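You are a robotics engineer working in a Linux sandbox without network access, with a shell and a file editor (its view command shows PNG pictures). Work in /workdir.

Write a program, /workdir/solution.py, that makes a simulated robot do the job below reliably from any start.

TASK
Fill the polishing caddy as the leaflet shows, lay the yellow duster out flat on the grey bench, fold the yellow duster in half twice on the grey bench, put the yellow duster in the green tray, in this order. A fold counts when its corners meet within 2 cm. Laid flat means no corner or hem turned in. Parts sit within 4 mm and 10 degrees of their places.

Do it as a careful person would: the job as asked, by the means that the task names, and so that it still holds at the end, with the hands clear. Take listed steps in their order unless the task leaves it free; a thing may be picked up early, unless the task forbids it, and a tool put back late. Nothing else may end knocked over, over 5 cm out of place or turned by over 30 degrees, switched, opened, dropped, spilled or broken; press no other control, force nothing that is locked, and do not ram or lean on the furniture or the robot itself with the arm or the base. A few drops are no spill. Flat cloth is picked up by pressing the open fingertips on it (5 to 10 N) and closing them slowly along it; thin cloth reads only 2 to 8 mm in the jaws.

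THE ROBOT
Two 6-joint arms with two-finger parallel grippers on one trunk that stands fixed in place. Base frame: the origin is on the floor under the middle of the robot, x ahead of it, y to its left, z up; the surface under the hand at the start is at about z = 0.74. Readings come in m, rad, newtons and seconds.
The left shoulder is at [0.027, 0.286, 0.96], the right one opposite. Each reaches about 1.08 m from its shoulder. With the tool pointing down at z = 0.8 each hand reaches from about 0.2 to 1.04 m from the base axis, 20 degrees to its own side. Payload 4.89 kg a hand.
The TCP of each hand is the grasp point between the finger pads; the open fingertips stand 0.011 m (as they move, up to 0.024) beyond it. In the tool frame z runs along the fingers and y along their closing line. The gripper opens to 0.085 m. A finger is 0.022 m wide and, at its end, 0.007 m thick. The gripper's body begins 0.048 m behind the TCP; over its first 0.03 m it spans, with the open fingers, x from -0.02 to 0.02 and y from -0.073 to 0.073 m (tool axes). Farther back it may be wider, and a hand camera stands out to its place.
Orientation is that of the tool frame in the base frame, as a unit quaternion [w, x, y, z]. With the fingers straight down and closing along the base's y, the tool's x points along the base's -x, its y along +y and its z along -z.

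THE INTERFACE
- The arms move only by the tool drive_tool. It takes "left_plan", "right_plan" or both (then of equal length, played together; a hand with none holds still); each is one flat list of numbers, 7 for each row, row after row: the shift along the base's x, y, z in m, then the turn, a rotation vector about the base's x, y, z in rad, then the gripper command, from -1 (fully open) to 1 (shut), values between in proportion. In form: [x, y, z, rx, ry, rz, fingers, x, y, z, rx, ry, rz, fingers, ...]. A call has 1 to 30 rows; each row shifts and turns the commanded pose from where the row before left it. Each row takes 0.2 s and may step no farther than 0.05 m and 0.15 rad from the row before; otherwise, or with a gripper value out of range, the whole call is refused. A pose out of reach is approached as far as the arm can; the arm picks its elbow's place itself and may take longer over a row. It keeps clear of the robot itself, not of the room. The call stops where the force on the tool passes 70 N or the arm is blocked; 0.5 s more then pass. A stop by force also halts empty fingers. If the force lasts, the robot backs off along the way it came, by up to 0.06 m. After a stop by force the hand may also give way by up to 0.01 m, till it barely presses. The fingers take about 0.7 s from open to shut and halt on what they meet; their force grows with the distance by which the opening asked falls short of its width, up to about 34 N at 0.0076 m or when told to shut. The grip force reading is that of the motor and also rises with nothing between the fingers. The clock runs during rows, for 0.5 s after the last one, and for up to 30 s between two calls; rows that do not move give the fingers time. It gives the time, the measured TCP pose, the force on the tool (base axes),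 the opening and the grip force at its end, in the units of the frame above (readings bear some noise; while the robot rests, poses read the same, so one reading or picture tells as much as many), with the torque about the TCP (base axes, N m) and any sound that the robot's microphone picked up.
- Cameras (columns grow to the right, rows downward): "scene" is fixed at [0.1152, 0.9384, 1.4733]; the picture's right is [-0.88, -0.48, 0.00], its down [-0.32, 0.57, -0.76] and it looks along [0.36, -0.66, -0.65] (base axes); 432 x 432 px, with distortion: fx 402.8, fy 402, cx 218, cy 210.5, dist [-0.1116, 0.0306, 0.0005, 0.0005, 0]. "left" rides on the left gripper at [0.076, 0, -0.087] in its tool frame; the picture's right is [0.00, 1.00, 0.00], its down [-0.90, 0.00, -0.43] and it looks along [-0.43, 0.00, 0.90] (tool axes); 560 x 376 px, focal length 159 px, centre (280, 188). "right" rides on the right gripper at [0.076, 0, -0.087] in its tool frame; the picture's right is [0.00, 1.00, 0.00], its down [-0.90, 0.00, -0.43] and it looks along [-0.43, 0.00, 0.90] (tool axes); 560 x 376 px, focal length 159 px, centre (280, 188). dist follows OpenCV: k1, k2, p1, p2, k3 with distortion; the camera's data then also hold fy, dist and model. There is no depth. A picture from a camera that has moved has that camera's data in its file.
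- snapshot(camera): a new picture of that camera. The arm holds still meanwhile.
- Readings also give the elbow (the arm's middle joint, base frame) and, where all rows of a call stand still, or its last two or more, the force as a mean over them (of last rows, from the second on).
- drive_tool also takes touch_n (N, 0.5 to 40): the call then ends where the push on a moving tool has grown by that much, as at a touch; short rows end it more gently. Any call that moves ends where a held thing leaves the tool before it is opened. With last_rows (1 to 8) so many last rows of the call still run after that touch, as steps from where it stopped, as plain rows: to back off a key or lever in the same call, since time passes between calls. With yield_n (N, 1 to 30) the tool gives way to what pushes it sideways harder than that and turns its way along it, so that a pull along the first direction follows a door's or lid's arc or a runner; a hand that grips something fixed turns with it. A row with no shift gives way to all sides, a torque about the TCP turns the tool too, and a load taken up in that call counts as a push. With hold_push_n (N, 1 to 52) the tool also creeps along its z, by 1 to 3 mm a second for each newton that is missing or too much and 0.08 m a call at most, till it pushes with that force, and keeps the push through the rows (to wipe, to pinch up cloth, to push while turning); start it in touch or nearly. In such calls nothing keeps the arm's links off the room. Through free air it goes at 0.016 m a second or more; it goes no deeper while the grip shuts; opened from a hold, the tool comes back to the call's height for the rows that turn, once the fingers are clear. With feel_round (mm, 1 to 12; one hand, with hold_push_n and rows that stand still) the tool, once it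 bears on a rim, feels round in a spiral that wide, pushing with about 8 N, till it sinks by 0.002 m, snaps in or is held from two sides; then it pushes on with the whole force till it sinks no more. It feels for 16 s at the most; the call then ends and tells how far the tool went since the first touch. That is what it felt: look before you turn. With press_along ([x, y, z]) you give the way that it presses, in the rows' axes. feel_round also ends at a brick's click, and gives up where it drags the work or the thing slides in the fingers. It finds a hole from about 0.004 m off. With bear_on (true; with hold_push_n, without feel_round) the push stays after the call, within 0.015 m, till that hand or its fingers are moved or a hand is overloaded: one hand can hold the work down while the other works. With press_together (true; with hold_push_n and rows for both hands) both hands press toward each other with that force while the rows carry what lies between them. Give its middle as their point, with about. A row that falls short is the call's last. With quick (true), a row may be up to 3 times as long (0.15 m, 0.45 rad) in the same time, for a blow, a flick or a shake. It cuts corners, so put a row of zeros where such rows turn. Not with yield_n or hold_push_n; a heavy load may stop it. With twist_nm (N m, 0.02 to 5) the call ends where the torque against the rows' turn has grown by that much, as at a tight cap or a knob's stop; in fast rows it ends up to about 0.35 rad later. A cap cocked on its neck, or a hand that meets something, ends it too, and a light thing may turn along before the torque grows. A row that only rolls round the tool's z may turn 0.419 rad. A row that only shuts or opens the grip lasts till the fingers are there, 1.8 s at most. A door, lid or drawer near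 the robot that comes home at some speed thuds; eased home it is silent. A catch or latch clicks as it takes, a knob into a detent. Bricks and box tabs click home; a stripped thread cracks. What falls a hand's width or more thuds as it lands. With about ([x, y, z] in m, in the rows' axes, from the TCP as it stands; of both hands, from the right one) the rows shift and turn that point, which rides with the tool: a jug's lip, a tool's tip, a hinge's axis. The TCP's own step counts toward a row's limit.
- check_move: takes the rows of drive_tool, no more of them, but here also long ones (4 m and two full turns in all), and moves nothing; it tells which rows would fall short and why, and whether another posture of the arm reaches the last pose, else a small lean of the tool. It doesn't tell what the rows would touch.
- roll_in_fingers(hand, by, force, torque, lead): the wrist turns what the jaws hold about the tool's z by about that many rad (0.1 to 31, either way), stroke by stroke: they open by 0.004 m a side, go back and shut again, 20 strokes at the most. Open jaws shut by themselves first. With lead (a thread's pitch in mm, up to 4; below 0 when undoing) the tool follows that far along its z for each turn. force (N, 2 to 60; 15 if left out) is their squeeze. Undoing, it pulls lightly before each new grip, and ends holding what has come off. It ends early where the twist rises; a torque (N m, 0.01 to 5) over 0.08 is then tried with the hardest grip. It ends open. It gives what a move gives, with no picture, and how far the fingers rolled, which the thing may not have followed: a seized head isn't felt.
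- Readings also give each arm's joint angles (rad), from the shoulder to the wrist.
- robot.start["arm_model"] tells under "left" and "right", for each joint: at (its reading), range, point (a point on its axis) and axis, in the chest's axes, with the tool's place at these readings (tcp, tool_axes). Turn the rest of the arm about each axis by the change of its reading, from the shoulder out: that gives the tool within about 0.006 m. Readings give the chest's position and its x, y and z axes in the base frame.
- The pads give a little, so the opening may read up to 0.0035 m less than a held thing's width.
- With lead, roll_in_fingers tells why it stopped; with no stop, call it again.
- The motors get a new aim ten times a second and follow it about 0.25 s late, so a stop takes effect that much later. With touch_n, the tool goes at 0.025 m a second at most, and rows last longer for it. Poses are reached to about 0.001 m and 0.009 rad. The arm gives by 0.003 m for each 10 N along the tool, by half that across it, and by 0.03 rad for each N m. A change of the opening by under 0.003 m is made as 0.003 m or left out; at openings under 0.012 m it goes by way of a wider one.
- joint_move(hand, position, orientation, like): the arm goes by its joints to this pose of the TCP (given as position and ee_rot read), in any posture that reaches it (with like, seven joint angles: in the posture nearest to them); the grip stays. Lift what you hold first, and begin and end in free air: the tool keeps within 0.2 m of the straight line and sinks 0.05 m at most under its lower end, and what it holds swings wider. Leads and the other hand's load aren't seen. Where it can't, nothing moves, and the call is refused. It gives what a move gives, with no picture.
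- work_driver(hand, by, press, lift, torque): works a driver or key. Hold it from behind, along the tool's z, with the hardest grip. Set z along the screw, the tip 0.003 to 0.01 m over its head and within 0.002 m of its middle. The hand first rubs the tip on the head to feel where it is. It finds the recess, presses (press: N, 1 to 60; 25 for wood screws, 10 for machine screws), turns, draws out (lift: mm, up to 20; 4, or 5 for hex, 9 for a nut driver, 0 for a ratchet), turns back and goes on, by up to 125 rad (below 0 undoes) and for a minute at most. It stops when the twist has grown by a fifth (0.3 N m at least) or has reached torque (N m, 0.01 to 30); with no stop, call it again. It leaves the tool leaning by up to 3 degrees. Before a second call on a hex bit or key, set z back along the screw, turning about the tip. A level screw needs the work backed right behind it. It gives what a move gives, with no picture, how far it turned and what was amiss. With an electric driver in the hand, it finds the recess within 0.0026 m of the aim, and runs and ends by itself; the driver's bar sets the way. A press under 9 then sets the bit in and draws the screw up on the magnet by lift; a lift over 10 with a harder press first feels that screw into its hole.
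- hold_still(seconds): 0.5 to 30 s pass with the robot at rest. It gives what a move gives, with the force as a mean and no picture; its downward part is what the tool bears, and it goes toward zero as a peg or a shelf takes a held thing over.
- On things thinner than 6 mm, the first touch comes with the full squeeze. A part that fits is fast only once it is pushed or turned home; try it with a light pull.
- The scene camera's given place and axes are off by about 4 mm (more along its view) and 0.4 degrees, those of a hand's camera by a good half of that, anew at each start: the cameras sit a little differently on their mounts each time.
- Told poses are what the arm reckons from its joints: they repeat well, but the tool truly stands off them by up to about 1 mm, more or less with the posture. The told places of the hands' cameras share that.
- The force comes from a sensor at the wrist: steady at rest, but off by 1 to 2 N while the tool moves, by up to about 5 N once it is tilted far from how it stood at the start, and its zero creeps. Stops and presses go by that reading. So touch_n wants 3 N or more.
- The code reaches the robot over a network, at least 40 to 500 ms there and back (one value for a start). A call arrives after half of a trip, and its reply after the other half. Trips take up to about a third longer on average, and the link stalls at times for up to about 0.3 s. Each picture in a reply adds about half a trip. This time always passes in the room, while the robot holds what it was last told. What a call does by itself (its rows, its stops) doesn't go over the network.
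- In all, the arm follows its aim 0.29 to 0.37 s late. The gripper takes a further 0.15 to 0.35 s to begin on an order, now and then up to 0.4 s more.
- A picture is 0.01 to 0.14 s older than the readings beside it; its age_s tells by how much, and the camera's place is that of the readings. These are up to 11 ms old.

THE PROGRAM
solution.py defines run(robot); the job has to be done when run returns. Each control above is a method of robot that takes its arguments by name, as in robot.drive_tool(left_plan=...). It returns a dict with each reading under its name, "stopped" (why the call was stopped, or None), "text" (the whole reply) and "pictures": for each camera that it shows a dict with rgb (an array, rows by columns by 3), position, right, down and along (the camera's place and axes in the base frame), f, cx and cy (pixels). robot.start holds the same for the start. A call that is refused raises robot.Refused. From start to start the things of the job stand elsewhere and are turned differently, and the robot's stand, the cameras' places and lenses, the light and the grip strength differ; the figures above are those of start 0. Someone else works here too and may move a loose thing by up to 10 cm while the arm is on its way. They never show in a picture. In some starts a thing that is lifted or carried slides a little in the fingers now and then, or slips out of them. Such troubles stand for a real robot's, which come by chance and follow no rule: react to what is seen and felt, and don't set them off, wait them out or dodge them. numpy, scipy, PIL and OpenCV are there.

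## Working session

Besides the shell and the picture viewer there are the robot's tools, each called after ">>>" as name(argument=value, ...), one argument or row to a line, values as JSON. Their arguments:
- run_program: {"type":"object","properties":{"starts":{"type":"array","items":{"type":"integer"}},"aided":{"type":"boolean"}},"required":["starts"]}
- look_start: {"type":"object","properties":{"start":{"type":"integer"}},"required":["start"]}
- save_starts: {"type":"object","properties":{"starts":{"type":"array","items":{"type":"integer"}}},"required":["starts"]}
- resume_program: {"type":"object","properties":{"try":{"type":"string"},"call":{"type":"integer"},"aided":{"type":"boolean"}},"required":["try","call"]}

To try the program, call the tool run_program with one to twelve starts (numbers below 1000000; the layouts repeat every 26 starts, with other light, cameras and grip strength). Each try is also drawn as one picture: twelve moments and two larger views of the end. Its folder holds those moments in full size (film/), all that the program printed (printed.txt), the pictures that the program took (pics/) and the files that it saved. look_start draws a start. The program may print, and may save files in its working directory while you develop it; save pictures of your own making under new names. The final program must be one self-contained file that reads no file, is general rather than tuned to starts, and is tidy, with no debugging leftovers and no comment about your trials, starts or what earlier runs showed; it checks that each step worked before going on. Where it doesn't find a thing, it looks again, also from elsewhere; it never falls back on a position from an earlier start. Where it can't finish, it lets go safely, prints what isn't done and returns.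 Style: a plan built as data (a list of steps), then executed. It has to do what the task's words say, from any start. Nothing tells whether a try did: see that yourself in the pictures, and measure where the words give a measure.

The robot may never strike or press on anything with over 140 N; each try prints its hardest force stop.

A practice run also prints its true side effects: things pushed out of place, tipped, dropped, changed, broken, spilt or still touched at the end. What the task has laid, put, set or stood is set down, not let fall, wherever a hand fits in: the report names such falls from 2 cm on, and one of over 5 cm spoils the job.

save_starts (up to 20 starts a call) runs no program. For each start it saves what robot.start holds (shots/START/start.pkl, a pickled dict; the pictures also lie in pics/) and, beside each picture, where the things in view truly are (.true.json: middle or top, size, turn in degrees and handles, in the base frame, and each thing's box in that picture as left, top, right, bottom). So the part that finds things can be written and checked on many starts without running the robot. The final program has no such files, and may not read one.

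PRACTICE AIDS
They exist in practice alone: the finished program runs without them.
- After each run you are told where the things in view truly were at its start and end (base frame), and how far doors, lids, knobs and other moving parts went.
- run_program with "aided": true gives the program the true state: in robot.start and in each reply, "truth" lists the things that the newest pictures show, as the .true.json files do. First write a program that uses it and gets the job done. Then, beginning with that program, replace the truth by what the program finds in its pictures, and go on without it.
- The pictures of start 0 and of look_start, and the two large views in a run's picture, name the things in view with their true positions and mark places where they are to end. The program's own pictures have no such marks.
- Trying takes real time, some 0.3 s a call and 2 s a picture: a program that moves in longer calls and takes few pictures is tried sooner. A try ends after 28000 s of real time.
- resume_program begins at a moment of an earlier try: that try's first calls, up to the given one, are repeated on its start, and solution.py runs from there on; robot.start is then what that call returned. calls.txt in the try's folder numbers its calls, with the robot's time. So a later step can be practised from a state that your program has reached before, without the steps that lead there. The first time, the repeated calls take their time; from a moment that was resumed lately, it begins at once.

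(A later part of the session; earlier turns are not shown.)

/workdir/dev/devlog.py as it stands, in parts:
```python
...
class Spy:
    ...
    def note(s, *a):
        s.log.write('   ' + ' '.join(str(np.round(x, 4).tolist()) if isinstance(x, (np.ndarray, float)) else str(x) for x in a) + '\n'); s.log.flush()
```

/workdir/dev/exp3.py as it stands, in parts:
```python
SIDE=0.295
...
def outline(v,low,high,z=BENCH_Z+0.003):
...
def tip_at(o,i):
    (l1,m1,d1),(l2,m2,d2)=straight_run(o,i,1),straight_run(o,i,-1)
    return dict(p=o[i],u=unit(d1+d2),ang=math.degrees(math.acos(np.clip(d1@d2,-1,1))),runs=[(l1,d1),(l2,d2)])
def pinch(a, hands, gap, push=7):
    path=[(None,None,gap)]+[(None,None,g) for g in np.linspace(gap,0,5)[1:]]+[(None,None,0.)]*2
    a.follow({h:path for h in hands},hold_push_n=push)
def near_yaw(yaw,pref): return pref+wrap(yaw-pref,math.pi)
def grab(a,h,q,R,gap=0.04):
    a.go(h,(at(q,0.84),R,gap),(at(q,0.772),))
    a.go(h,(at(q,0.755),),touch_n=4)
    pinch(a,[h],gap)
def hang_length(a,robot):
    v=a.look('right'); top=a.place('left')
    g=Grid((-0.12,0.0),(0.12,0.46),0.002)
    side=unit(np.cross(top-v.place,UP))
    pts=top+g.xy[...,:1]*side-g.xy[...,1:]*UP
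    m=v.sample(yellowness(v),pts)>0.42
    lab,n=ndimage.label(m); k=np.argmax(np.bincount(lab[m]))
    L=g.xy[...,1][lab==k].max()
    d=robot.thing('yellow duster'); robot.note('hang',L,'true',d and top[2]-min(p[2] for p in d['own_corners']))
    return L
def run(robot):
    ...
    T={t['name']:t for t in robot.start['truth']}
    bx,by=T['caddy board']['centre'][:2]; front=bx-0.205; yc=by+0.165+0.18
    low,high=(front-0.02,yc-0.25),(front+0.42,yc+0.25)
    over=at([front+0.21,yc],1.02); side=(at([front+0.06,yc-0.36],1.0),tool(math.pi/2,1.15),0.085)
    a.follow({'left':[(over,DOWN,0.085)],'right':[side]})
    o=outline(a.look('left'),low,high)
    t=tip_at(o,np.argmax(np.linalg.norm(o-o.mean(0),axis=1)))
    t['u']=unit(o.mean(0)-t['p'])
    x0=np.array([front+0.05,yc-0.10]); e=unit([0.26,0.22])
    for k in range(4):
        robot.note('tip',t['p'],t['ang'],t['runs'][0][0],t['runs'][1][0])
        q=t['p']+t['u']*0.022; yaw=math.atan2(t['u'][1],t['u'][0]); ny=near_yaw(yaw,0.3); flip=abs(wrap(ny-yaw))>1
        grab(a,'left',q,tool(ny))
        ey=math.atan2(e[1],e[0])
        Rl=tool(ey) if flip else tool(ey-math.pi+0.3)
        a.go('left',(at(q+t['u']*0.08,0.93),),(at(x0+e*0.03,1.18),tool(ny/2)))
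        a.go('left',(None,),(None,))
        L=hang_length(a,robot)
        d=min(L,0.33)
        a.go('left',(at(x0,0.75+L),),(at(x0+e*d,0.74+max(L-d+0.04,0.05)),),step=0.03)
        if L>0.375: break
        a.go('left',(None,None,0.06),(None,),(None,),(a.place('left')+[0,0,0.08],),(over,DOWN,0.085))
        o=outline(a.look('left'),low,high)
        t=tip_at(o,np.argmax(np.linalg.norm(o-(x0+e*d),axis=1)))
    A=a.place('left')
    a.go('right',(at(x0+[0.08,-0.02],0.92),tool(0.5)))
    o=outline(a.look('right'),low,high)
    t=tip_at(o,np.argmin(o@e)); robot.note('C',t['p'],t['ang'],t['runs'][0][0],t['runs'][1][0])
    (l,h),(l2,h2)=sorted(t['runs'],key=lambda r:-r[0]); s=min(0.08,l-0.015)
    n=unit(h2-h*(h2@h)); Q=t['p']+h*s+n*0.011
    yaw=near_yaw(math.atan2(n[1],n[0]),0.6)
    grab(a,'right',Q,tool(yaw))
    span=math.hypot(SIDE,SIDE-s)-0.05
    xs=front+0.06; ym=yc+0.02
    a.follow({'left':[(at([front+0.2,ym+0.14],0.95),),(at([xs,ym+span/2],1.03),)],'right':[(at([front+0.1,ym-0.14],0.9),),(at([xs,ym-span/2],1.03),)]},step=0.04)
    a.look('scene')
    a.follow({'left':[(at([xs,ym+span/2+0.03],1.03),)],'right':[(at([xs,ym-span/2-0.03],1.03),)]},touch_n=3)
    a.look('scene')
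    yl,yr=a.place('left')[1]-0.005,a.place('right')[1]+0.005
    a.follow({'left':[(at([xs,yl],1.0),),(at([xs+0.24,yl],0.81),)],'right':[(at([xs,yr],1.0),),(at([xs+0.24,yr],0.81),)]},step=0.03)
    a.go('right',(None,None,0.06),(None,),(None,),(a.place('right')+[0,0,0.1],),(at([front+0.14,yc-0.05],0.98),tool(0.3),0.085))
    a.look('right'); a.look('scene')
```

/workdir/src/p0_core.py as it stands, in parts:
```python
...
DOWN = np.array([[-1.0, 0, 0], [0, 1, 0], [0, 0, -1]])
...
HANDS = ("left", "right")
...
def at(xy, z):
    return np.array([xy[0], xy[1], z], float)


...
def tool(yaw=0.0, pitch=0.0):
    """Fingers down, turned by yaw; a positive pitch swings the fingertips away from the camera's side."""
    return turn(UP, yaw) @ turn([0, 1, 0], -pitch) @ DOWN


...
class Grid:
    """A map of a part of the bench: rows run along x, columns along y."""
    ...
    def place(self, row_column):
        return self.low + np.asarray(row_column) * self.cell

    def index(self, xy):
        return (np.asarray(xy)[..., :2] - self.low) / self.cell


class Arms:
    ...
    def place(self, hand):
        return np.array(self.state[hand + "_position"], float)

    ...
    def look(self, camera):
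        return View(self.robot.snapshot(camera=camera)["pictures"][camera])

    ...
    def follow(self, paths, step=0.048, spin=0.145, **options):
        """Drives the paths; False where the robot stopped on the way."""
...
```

View /workdir/view/a.png

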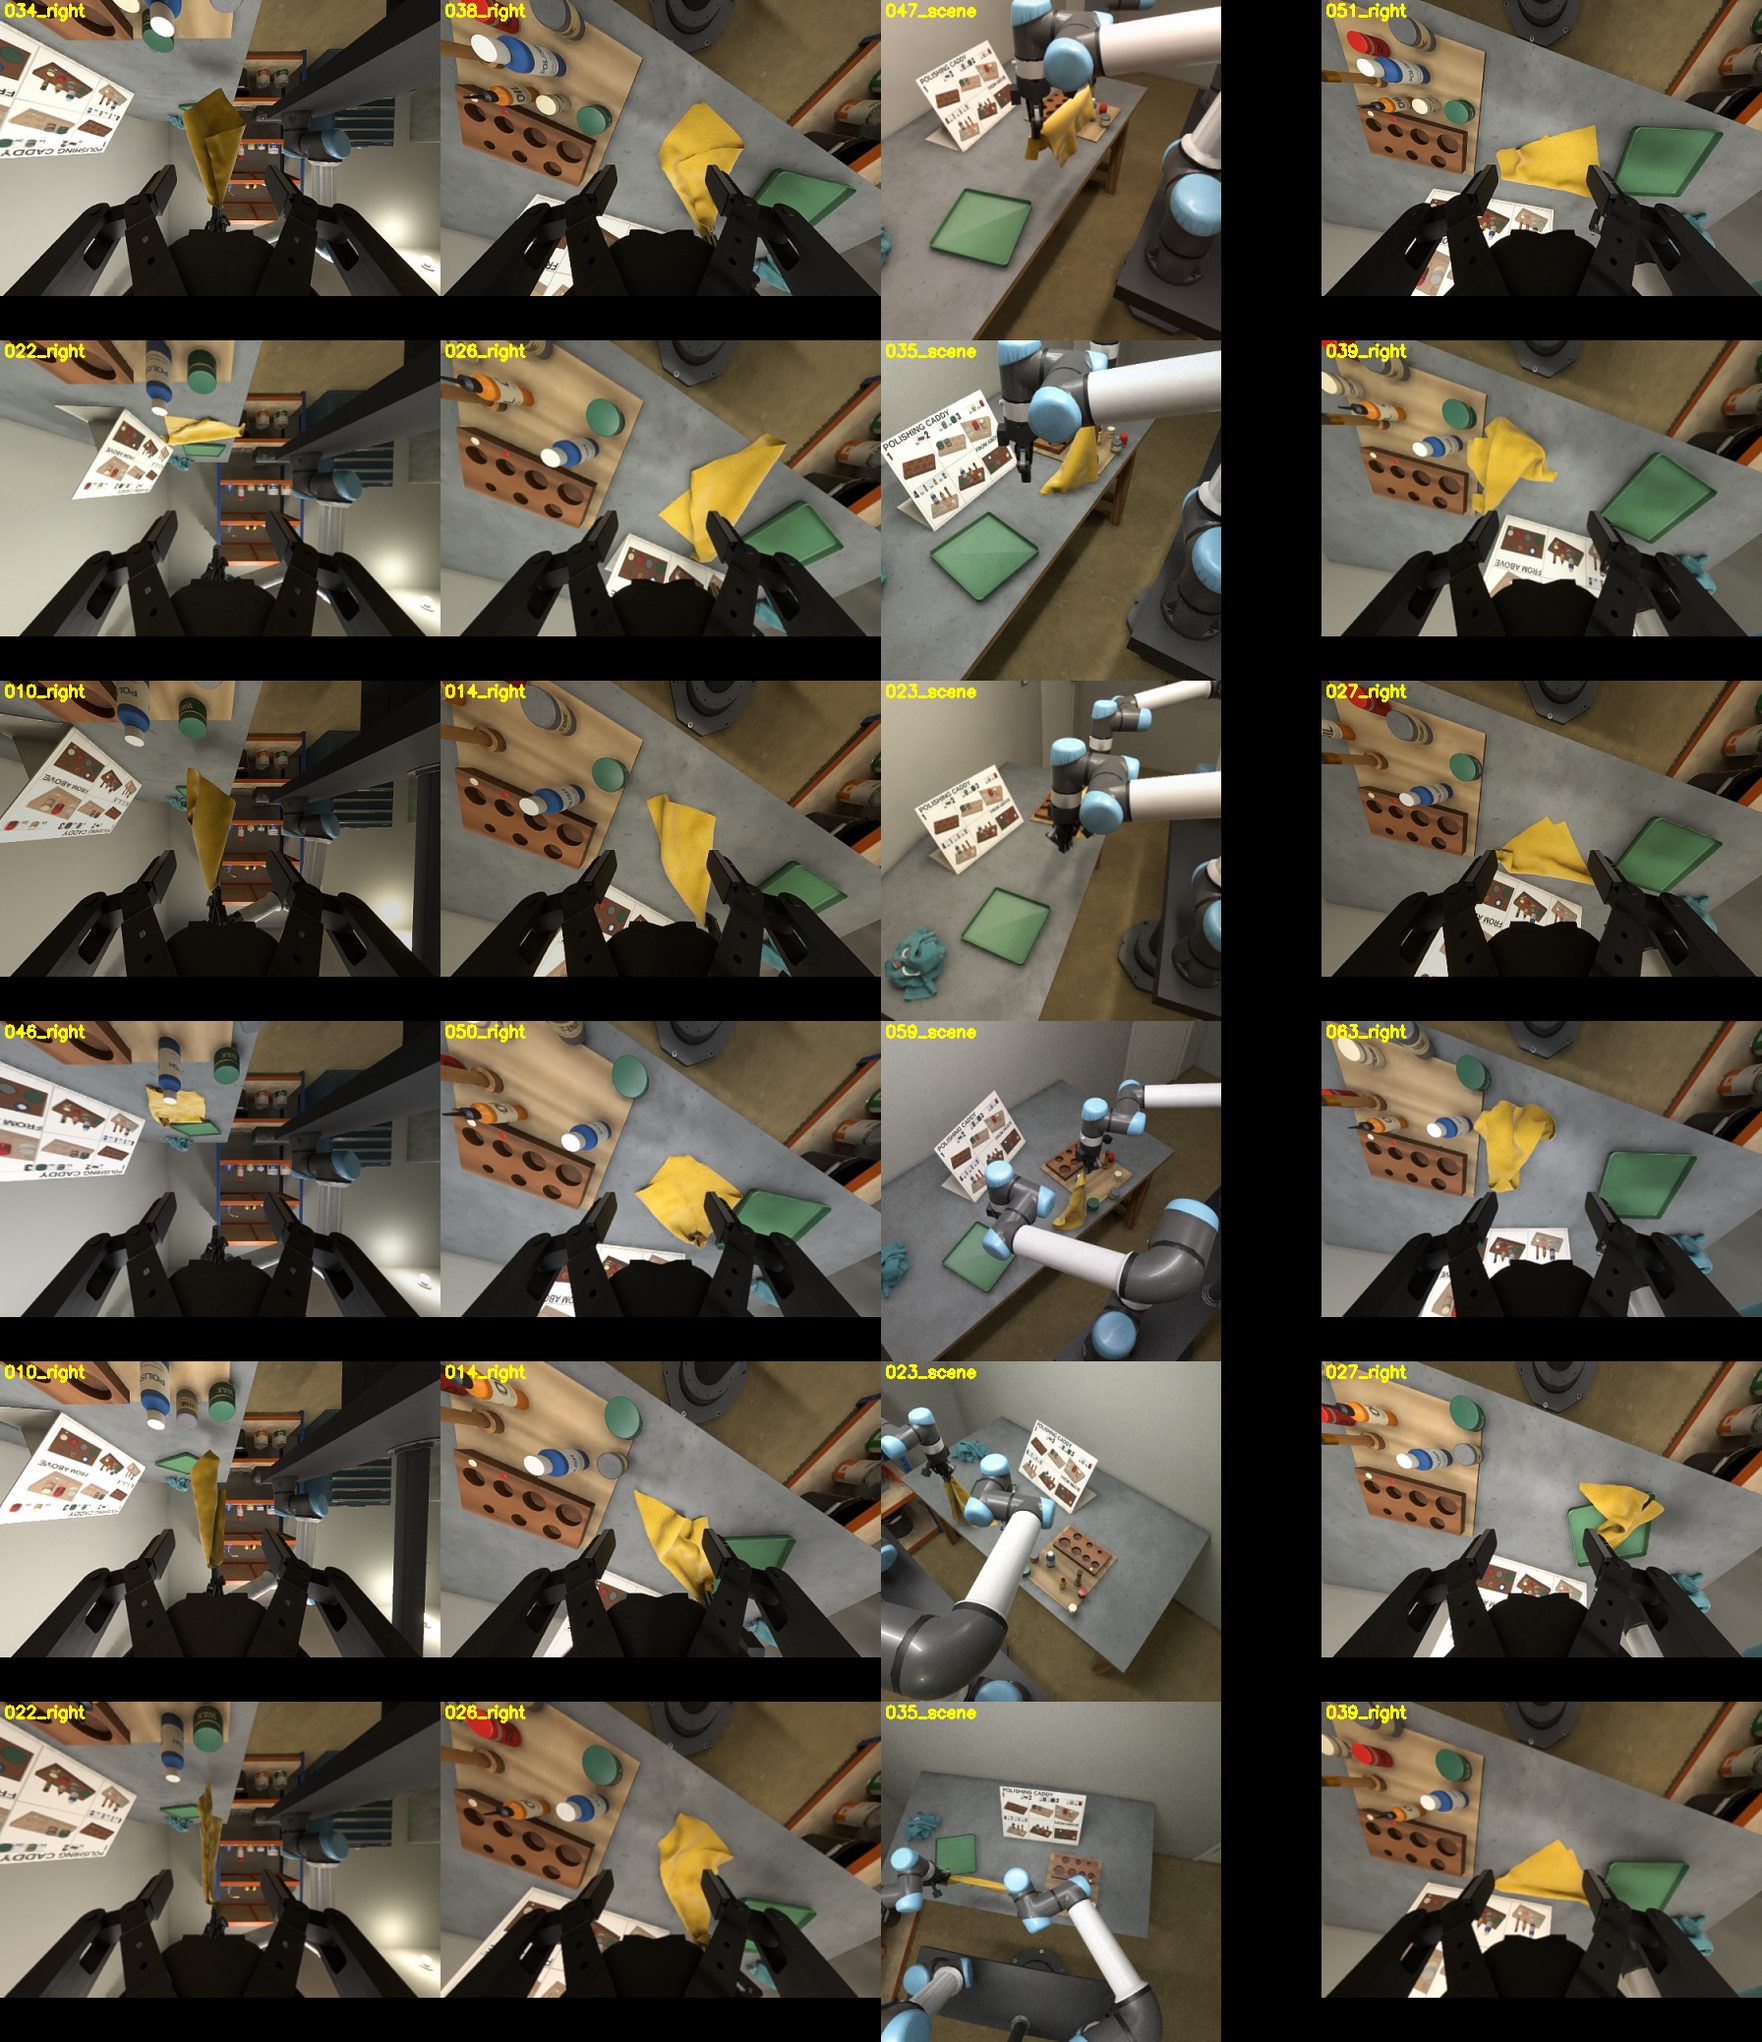

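```bash
cd /workdir; cat > dev/lg.sh <<'E'
#!/bin/bash
sed -e "s/drive_tool //; s/'//g; s/_plan: /:/g; s/ real=[0-9]*//; s/STOP stopped in row/STOP/; s/the force on the tool changed.*/touch/; s/snapshot {camera: /look {/; s/, /,/g" $1/log.txt | sed -n "${2:-1},${3:-9999}p" | cut -c1-${4:-210}
E
chmod +x dev/lg.sh; dev/lg.sh runs/008_start25 1 24; dev/lg.sh runs/008_start1 1 18;  dev/lg.sh runs/008_start19 32 45
```

```text
#1 t=3.3 {left:13,right:13} left:p=[0.6102,0.1152,1.0197] F=[0.0,0.0,-0.2] gap=0.0853 gf=0.0 right:p=[0.4595,-0.2451,1.0] F=[1.4,-1.3,0.8] gap=0.0853 gf=0.0
#2 t= look {left}  snap001 open=0.23 top=0.81 own=[[0.615,0.121,0.741],[0.665,0.059,0.741],[0.481,0.082,0.741],[0.544,0.183,0.741]]
   tip [0.4795,0.0064] 75.5765 0.05 0.025
#3 t=5.7 {left:8} left:p=[0.4944,0.0218,0.7716] F=[0.2,-0.4,0.2] gap=0.0405 gf=0.0
#4 t=7.0 {left:1,touch_n: 4} left:p=[0.4948,0.0213,0.7655] F=[0.1,-0.6,1.9] gap=0.0405 gf=0.5 STOP 1 (left hand): touch
#5 t=14.8 {left:7,hold_push_n: 7} left:p=[0.4953,0.0224,0.7672] F=[0.3,-1.0,6.9] gap=0.0045 gf=5.0
#6 t=17.5 {left:10} left:p=[0.4721,0.0344,1.1773] F=[0.4,0.0,-1.0] gap=0.0032 gf=3.2
#7 t=18.6 {left:2} left:p=[0.472,0.0342,1.1774] F=[0.0,-0.3,-0.5] gap=0.0032 gf=2.7
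#8 t= look {right}  snap002 open=0.1 top=1.168 own=[[0.484,-0.007,0.81],[0.44,0.03,0.918],[0.464,0.073,1.131],[0.459,0.077,0.933]]
   hang 0.382 true 0.3674
#9 t=22.7 {left:17} left:p=[0.7019,0.2278,0.8319] F=[-0.5,-0.5,0.2] gap=0.0032 gf=2.7
#10 t=25.6 {right:11} right:p=[0.5292,-0.0046,0.9205] F=[0.4,-0.3,0.1] gap=0.0853 gf=0.1
#11 t= look {right}  snap003 open=0.35 top=0.827 own=[[0.553,-0.049,0.753],[0.537,0.132,0.741],[0.695,0.253,0.773],[0.568,0.165,0.753]]
   C [0.5622,-0.0504] 47.3251 0.16 0.105
#12 t=28.8 {right:12} right:p=[0.6143,0.0107,0.7707] F=[0.3,0.6,0.4] gap=0.0405 gf=0.1
#13 t=30.1 {right:1,touch_n: 4} right:p=[0.6147,0.0111,0.765] F=[0.3,-0.2,1.8] gap=0.0405 gf=0.3 STOP 1 (right hand): touch
#14 t=37.9 {right:7,hold_push_n: 7} right:p=[0.6153,0.0109,0.7664] F=[-1.0,0.0,7.1] gap=0.0015 gf=8.3
#15 t=40.0 {left:10,right:10} left:p=[0.5291,0.2842,0.9905] F=[0.5,0.0,-0.4] gap=0.0032 gf=2.7 right:p=[0.4788,-0.0139,0.962] F=[0.1,-0.1,-0.3] gap=0.0 gf=0.4 STOP 8 (right hand): the held thing left the tool; 
#16 t= look {scene}  snap004 open=0.19 top=0.985 own=[[0.611,0.099,0.741],[0.483,0.253,0.742],[0.523,0.316,0.934],[0.565,0.273,0.745]]
#17 t=44.3 {left:2,right:2,touch_n: 3} left:p=[0.4598,0.3224,1.0301] F=[0.1,-0.4,-1.0] gap=0.0032 gf=2.6 right:p=[0.4596,-0.0529,1.0304] F=[0.2,0.2,-0.4] gap=0.0 gf=0.3
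#18 t= look {scene}  snap005 open=0.14 top=1.025 own=[[0.545,0.171,0.741],[0.405,0.297,0.778],[0.454,0.355,0.973],[0.473,0.352,0.778]]
#19 t=47.7 {left:13,right:13} left:p=[0.6996,0.3172,0.8098] F=[-0.1,-0.1,0.5] gap=0.0032 gf=2.4 right:p=[0.6997,-0.0478,0.8096] F=[-0.2,0.3,0.1] gap=0.0 gf=0.5
#20 t=52.0 {right:14} right:p=[0.5399,0.0651,0.9795] F=[0.2,0.2,-0.3] gap=0.0848 gf=0.1
#21 t= look {right}  snap006 open=0.32 top=0.806 own=[[0.511,0.164,0.742],[0.495,0.355,0.766],[0.689,0.35,0.756],[0.53,0.376,0.748]]
#1 t=3.6 {left:13,right:13} left:p=[0.6594,0.2148,1.0197] F=[-0.1,0.4,0.0] gap=0.085 gf=0.0 right:p=[0.509,-0.1459,1.0013] F=[2.0,-0.9,-1.1] gap=0.085 gf=0.1
#2 t= look {left}  snap001 open=0.26 top=0.808 own=[[0.705,0.241,0.741],[0.737,0.153,0.741],[0.605,0.224,0.758],[0.604,0.304,0.741]]
   tip [0.7349,0.1634] 62.9058 0.025 0.035
#3 t=6.2 {left:7} left:p=[0.7151,0.1733,0.772] F=[0.1,-0.2,-0.2] gap=0.0406 gf=0.1
#4 t=7.7 {left:1,touch_n: 4} left:p=[0.7149,0.1734,0.7646] F=[-0.4,-0.4,2.3] gap=0.0406 gf=0.1 STOP 1 (left hand): touch
#5 t=11.6 {left:7,hold_push_n: 7} left:p=[0.7154,0.1733,0.7663] F=[0.1,0.1,6.2] gap=0.0031 gf=29.9
#6 t=14.5 {left:10} left:p=[0.522,0.135,1.176] F=[0.5,0.1,-0.6] gap=0.0031 gf=29.6
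#7 t=15.7 {left:2} left:p=[0.5221,0.1346,1.1762] F=[0.1,-0.1,-0.3] gap=0.0031 gf=29.6
#8 t= look {right}  snap002 open=0.13 top=1.181 own=[[0.595,0.158,0.978],[0.551,0.14,1.151],[0.493,0.141,0.915],[0.461,0.188,0.81]]
   hang 0.336 true 0.3662
#9 t=20.8 {left:19} left:p=[0.7528,0.3284,0.7907] F=[-0.6,0.1,-0.3] gap=0.0031 gf=30.3
#10 t=24.6 {left:10} left:p=[0.659,0.2151,1.0204] F=[0.1,0.2,-0.4] gap=0.085 gf=0.0
#11 t= look {left}  snap003 open=0.45 top=0.779 own=[[0.71,0.15,0.743],[0.796,0.311,0.741],[0.546,0.21,0.742],[0.413,0.247,0.735]]
   tip [0.4303,0.2256] 55.71 0.035 0.08
#12 t=28.0 {left:10} left:p=[0.4402,0.2444,0.7715] F=[0.2,0.1,0.0] gap=0.0402 gf=0.0
#13 t=29.4 {left:1,touch_n: 4} left:p=[0.4413,0.245,0.7649] F=[-0.9,0.6,2.2] gap=0.0402 gf=0.0 STOP 1 (left hand): touch
#14 t=37.3 {left:7,hold_push_n: 7} left:p=[0.4423,0.2437,0.766] F=[1.3,-0.9,7.0] gap=0.0 gf=1.9
#15 t=40.4 {left:11} left:p=[0.522,0.1354,1.178] F=[0.1,0.4,-0.4] gap=0.0 gf=0.0
   hang 0.336 true 0.358
#27 t=73.5 {left:19} left:p=[0.7525,0.3283,0.7901] F=[-0.2,-0.3,-1.0] gap=0.0032 gf=11.1
#28 t=77.3 {left:10} left:p=[0.6596,0.2145,1.0208] F=[-0.4,0.2,-1.1] gap=0.0851 gf=0.1
#29 t= look {left}  snap007 open=0.47 top=0.787 own=[[0.618,0.153,0.742],[0.753,0.316,0.744],[0.619,0.252,0.742],[0.585,0.156,0.741]]
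   tip [0.5842,0.1232] 134.0916 0.085 0.05
#30 t=80.3 {left:10} left:p=[0.5937,0.1427,0.7722] F=[0.5,-0.4,-1.6] gap=0.04 gf=0.1
#31 t=81.7 {left:1,touch_n: 4} left:p=[0.594,0.1434,0.765] F=[-0.2,0.5,1.3] gap=0.04 gf=0.1 STOP 1 (left hand): touch
#32 t=89.4 {left:7,hold_push_n: 7} left:p=[0.5942,0.1432,0.7663] F=[-1.9,1.5,9.1] gap=0.0 gf=1.8
#33 t=92.2 {left:10} left:p=[0.523,0.1351,1.1765] F=[0.1,-0.2,-0.7] gap=0.0 gf=0.2
#34 t=93.4 {left:2} left:p=[0.5231,0.1348,1.1765] F=[0.1,0.4,-1.1] gap=0.0 gf=0.1
#35 t= look {right}  snap008 open=0.48 top=0.787 own=[[0.623,0.149,0.744],[0.753,0.316,0.744],[0.62,0.25,0.742],[0.593,0.151,0.743]]
   hang 0.434 true 0.4345
#36 t=97.8 {left:17} left:p=[0.7521,0.3278,0.8841] F=[0.2,0.4,-0.4] gap=0.0 gf=0.0
#37 t=100.8 {right:11} right:p=[0.5791,0.0961,0.92] F=[0.0,-0.6,-0.2] gap=0.0851 gf=0.0
```

```bash
cd /workdir; for d in runs/007* runs/008*; do echo $d; dev/lg.sh $d | grep -A1 -B1 hold_push | grep -v "^--" | sed -e 's/p=\[[0-9.,-]*,\([0-9.]*\)\]/z=\1/g; s/STOP.*//' | awk '{printf "%s | ", $0} NR%3==0{print ""}' | sed -e 's/{[^}]*}//g; s/F=\[[^]]*\]//g'| cut -c1-220; done
```

```text
runs/007_start1
#2 t=4.4  left:z=0.7662  gap=0.0503 gf=0.7  | #3 t=8.0  left:z=0.7693  gap=0.0094 gf=27.0 | #4 t=10.7  left:z=1.1161  gap=0.0074 gf=21.3 | 
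#10 t=22.6  left:z=0.7647  gap=0.0402 gf=0.1  | #11 t=26.3  left:z=0.7658  gap=0.002 gf=29.5 | #12 t=29.6  left:z=1.1659  gap=0.002 gf=29.5 | 
runs/007_start11
#2 t=3.9  left:z=0.7693  gap=0.0504 gf=0.0  | #3 t=7.6  left:z=0.7718  gap=0.0053 gf=22.1 | #4 t=10.1  left:z=1.1161  gap=0.0044 gf=35.9 | 
#10 t=20.5  left:z=0.764  gap=0.04 gf=0.1  | #11 t=24.3  left:z=0.7657  gap=0.002 gf=35.8 | #12 t=27.2  left:z=1.1681  gap=0.002 gf=35.7 | 
runs/007_start24
#2 t=4.5  left:z=0.7666  gap=0.0496 gf=0.8  | #3 t=8.6  left:z=0.7691  gap=0.0064 gf=17.5 | #4 t=11.0  left:z=1.1168  gap=0.0048 gf=28.0 | 
#10 t=22.4  left:z=0.7634  gap=0.0404 gf=0.1  | #11 t=31.4  left:z=0.7653  gap=0.0024 gf=26.4 | #12 t=34.4  left:z=1.1668  gap=0.002 gf=26.1 | 
runs/008_start0
#4 t=6.8  left:z=0.7639  gap=0.0395 gf=0.7  | #5 t=15.0  left:z=0.7654  gap=0.0029 gf=10.9 | #6 t=17.9  left:z=1.1778  gap=0.0029 gf=11.0 | 
#13 t=31.1  left:z=0.7632  gap=0.0403 gf=0.1  | #14 t=34.4  left:z=0.7649  gap=0.0029 gf=20.3 | #15 t=37.4  left:z=1.1774  gap=0.0029 gf=20.5 | 
#22 t=51.1  left:z=0.764  gap=0.04 gf=0.3  | #23 t=59.1  left:z=0.7657  gap=0.0029 gf=11.8 | #24 t=62.0  left:z=1.1772  gap=0.0029 gf=11.6 | 
#31 t=74.4  right:z=0.7643  gap=0.0403 gf=0.5  | #32 t=82.3  right:z=0.7657  gap=0.0029 gf=10.5 | #33 t=85.1  left:z=1.0295  gap=0.0029 gf=11.8 right:z=1.027  gap=0.0029 gf=10.2 | 
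runs/008_start1
#4 t=7.7  left:z=0.7646  gap=0.0406 gf=0.1  | #5 t=11.6  left:z=0.7663  gap=0.0031 gf=29.9 | #6 t=14.5  left:z=1.176  gap=0.0031 gf=29.6 | 
#13 t=29.4  left:z=0.7649  gap=0.0402 gf=0.0  | #14 t=37.3  left:z=0.766  gap=0.0 gf=1.9 | #15 t=40.4  left:z=1.178  gap=0.0 gf=0.0 | 
#22 t=53.8  right:z=0.7644  gap=0.0402 gf=0.5  | #23 t=61.7  right:z=0.7658  gap=0.0027 gf=5.7 | #24 t=65.0  left:z=1.03  gap=0.0 gf=0.2 right:z=1.0253  gap=0.0023 gf=4.9 | 
runs/008_start11
#4 t=7.2  left:z=0.7642  gap=0.0405 gf=0.0  | #5 t=10.9  left:z=0.7658  gap=0.0088 gf=33.3 | #6 t=13.8  left:z=1.1779  gap=0.0092 gf=33.7 | 
#13 t=25.6  right:z=0.7651  gap=0.04 gf=0.2  | #14 t=28.9  right:z=0.7667  gap=0.0099 gf=33.3 | #15 t=31.3  left:z=1.0293  gap=0.0092 gf=33.4 right:z=1.0268  gap=0.0099 gf=32.4 | 
runs/008_start19
#4 t=7.2  left:z=0.7641  gap=0.04 gf=1.1  | #5 t=15.2  left:z=0.7654  gap=0.0023 gf=9.0 | #6 t=18.5  left:z=1.1769  gap=0.0023 gf=8.1 | 
#13 t=32.6  left:z=0.7649  gap=0.04 gf=0.1  | #14 t=40.4  left:z=0.7662  gap=0.002 gf=13.2 | #15 t=43.4  left:z=1.1768  gap=0.002 gf=13.7 | 
#22 t=56.7  left:z=0.7648  gap=0.04 gf=0.2  | #23 t=64.7  left:z=0.7669  gap=0.0036 gf=12.0 | #24 t=67.5  left:z=1.1772  gap=0.0032 gf=10.9 | 
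#31 t=81.7  left:z=0.765  gap=0.04 gf=0.1  | #32 t=89.4  left:z=0.7663  gap=0.0 gf=1.8 | #33 t=92.2  left:z=1.1765  gap=0.0 gf=0.2 | 
#40 t=105.0  right:z=0.7659  gap=0.0403 gf=0.0  | #41 t=112.9  right:z=0.7673  gap=0.0023 gf=12.6 | #42 t=115.7  left:z=1.0292  gap=0.0 gf=0.0 right:z=1.025  gap=0.0023 gf=12.1 | 
runs/008_start25
#4 t=7.0  left:z=0.7655  gap=0.0405 gf=0.5  | #5 t=14.8  left:z=0.7672  gap=0.0045 gf=5.0 | #6 t=17.5  left:z=1.1773  gap=0.0032 gf=3.2 | 
#13 t=30.1  right:z=0.765  gap=0.0405 gf=0.3  | #14 t=37.9  right:z=0.7664  gap=0.0015 gf=8.3 | #15 t=40.0  left:z=0.9905  gap=0.0032 gf=2.7 right:z=0.962  gap=0.0 gf=0.4  | 
runs/008_start7
#4 t=8.1  left:z=0.767  gap=0.0399 gf=0.7  | #5 t=11.5  left:z=0.7684  gap=0.0036 gf=23.2 | #6 t=14.5  left:z=1.1784  gap=0.0033 gf=23.0 | 
#13 t=28.9  left:z=0.7643  gap=0.0399 gf=0.1  | #14 t=36.9  left:z=0.7658  gap=0.0023 gf=11.6 | #15 t=39.9  left:z=1.1758  gap=0.0023 gf=11.4 | 
#22 t=52.1  right:z=0.7646  gap=0.0403 gf=0.0  | #23 t=60.2  right:z=0.7663  gap=0.0026 gf=5.9 | #24 t=62.8  left:z=1.0301  gap=0.0023 gf=12.3 right:z=1.026  gap=0.0026 gf=7.0 | 
```

```bash
cd /workdir; python3 - <<'E'
s=open('dev/exp3.py').read()
s=s.replace("np.linspace(gap,0,5)[1:]]+[(None,None,0.)]*2","np.linspace(gap,0,11)[1:]]+[(None,None,0.)]*3").replace("path=[(None,None,gap)]+","path=[(None,None,gap)]*2+")
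s=s.replace("x0=np.array([front+0.05,yc-0.10])","x0=np.array([front+0.06,yc-0.10])").replace("(at(x0+e*0.03,1.18),tool(ny/2)))","(at(x0,1.10),tool(ny/2)),(at(x0,1.19),))").replace("(at(x0,0.75+L),),","(at(x0,0.765+L),),")
s=s.replace("s=min(0.08,l-0.015)","s=float(np.clip(l-0.015,0.075,0.10))")
s=s.replace("if L>0.375: break","if L>0.36: break").replace("Grid((-0.12,0.0),(0.12,0.46),0.002)","Grid((-0.16,0.0),(0.16,0.435),0.002)")
s=s.replace("    a.look('scene')\n","")
s=s[:s.index("    a.look('right'); a.look('scene')")]
s+='''
    o=outline(a.look('right'),low,high); A=a.place('left')[:2]
    cands=[]
    n=len(o); k=18
    v1=np.roll(o,k,0)-o; v2=np.roll(o,-k,0)-o
    ang=np.degrees(np.arccos((v1*v2).sum(1)/np.linalg.norm(v1,axis=1)/np.linalg.norm(v2,axis=1)))
    cr=v1[:,0]*v2[:,1]-v1[:,1]*v2[:,0]; ang=np.where(cr*np.sign(np.sum(cr))>0,ang,360-ang)
    for i in np.where((ang==ndimage.minimum_filter1d(ang,31,mode='wrap'))&(ang<125))[0]:
        t=tip_at(o,i); robot.note('cand',t['p'],t['ang'],t['runs'][0][0],t['runs'][1][0],np.linalg.norm(t['p']-A))
        if t['p'][0]<xs+0.14: cands.append(t)
    t=max(cands,key=lambda t:min(r[0] for r in t['runs'])-abs(t['ang']-90)*0.001)
    robot.note('B',t['p'])
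    q=t['p']+t['u']*0.02; yaw=near_yaw(math.atan2(t['u'][1],t['u'][0]),0.5)
    grab(a,'right',q,tool(yaw))
    span=SIDE-0.05; xs=front+0.04
    Rr=tool(near_yaw(yaw,1.2))
    a.follow({'left':[(at([front+0.2,yc+0.14],0.95),),(at([xs,yc+span/2],1.08),)],'right':[(at([front+0.12,yc-0.08],0.93),),(at([xs,yc-span/2],1.08),tool(1.2))]},step=0.04)
    a.follow({'left':[(at([xs,yc+span/2+0.04],1.08),)],'right':[(at([xs,yc-span/2-0.04],1.08),)]},touch_n=3)
    a.look('scene')
    yl,yr=a.place('left')[1]-0.003,a.place('right')[1]+0.003
    a.follow({h:[(at([xs-0.02,y],1.065),),(at([xs+0.15,y],0.91),),(at([xs+0.285,y],0.775),),(at([xs+0.29,y],0.768),)] for h,y in (('left',yl),('right',yr))},step=0.03)
    a.look('left'); a.look('right')
    a.follow({h:[(None,None,0.04),(None,),(None,),(a.place(h)+[0,0,0.1],)] for h in HANDS})
    a.follow({'left':[(over,DOWN,0.085)],'right':[(at([front+0.1,yc-0.36],1.0),DOWN,0.085)]})
    a.look('left')
'''
open('dev/exp3.py','w').write(s)
E
cat src/p0_core.py dev/devlog.py dev/exp3.py > solution.py
```

```text
(no output)
```

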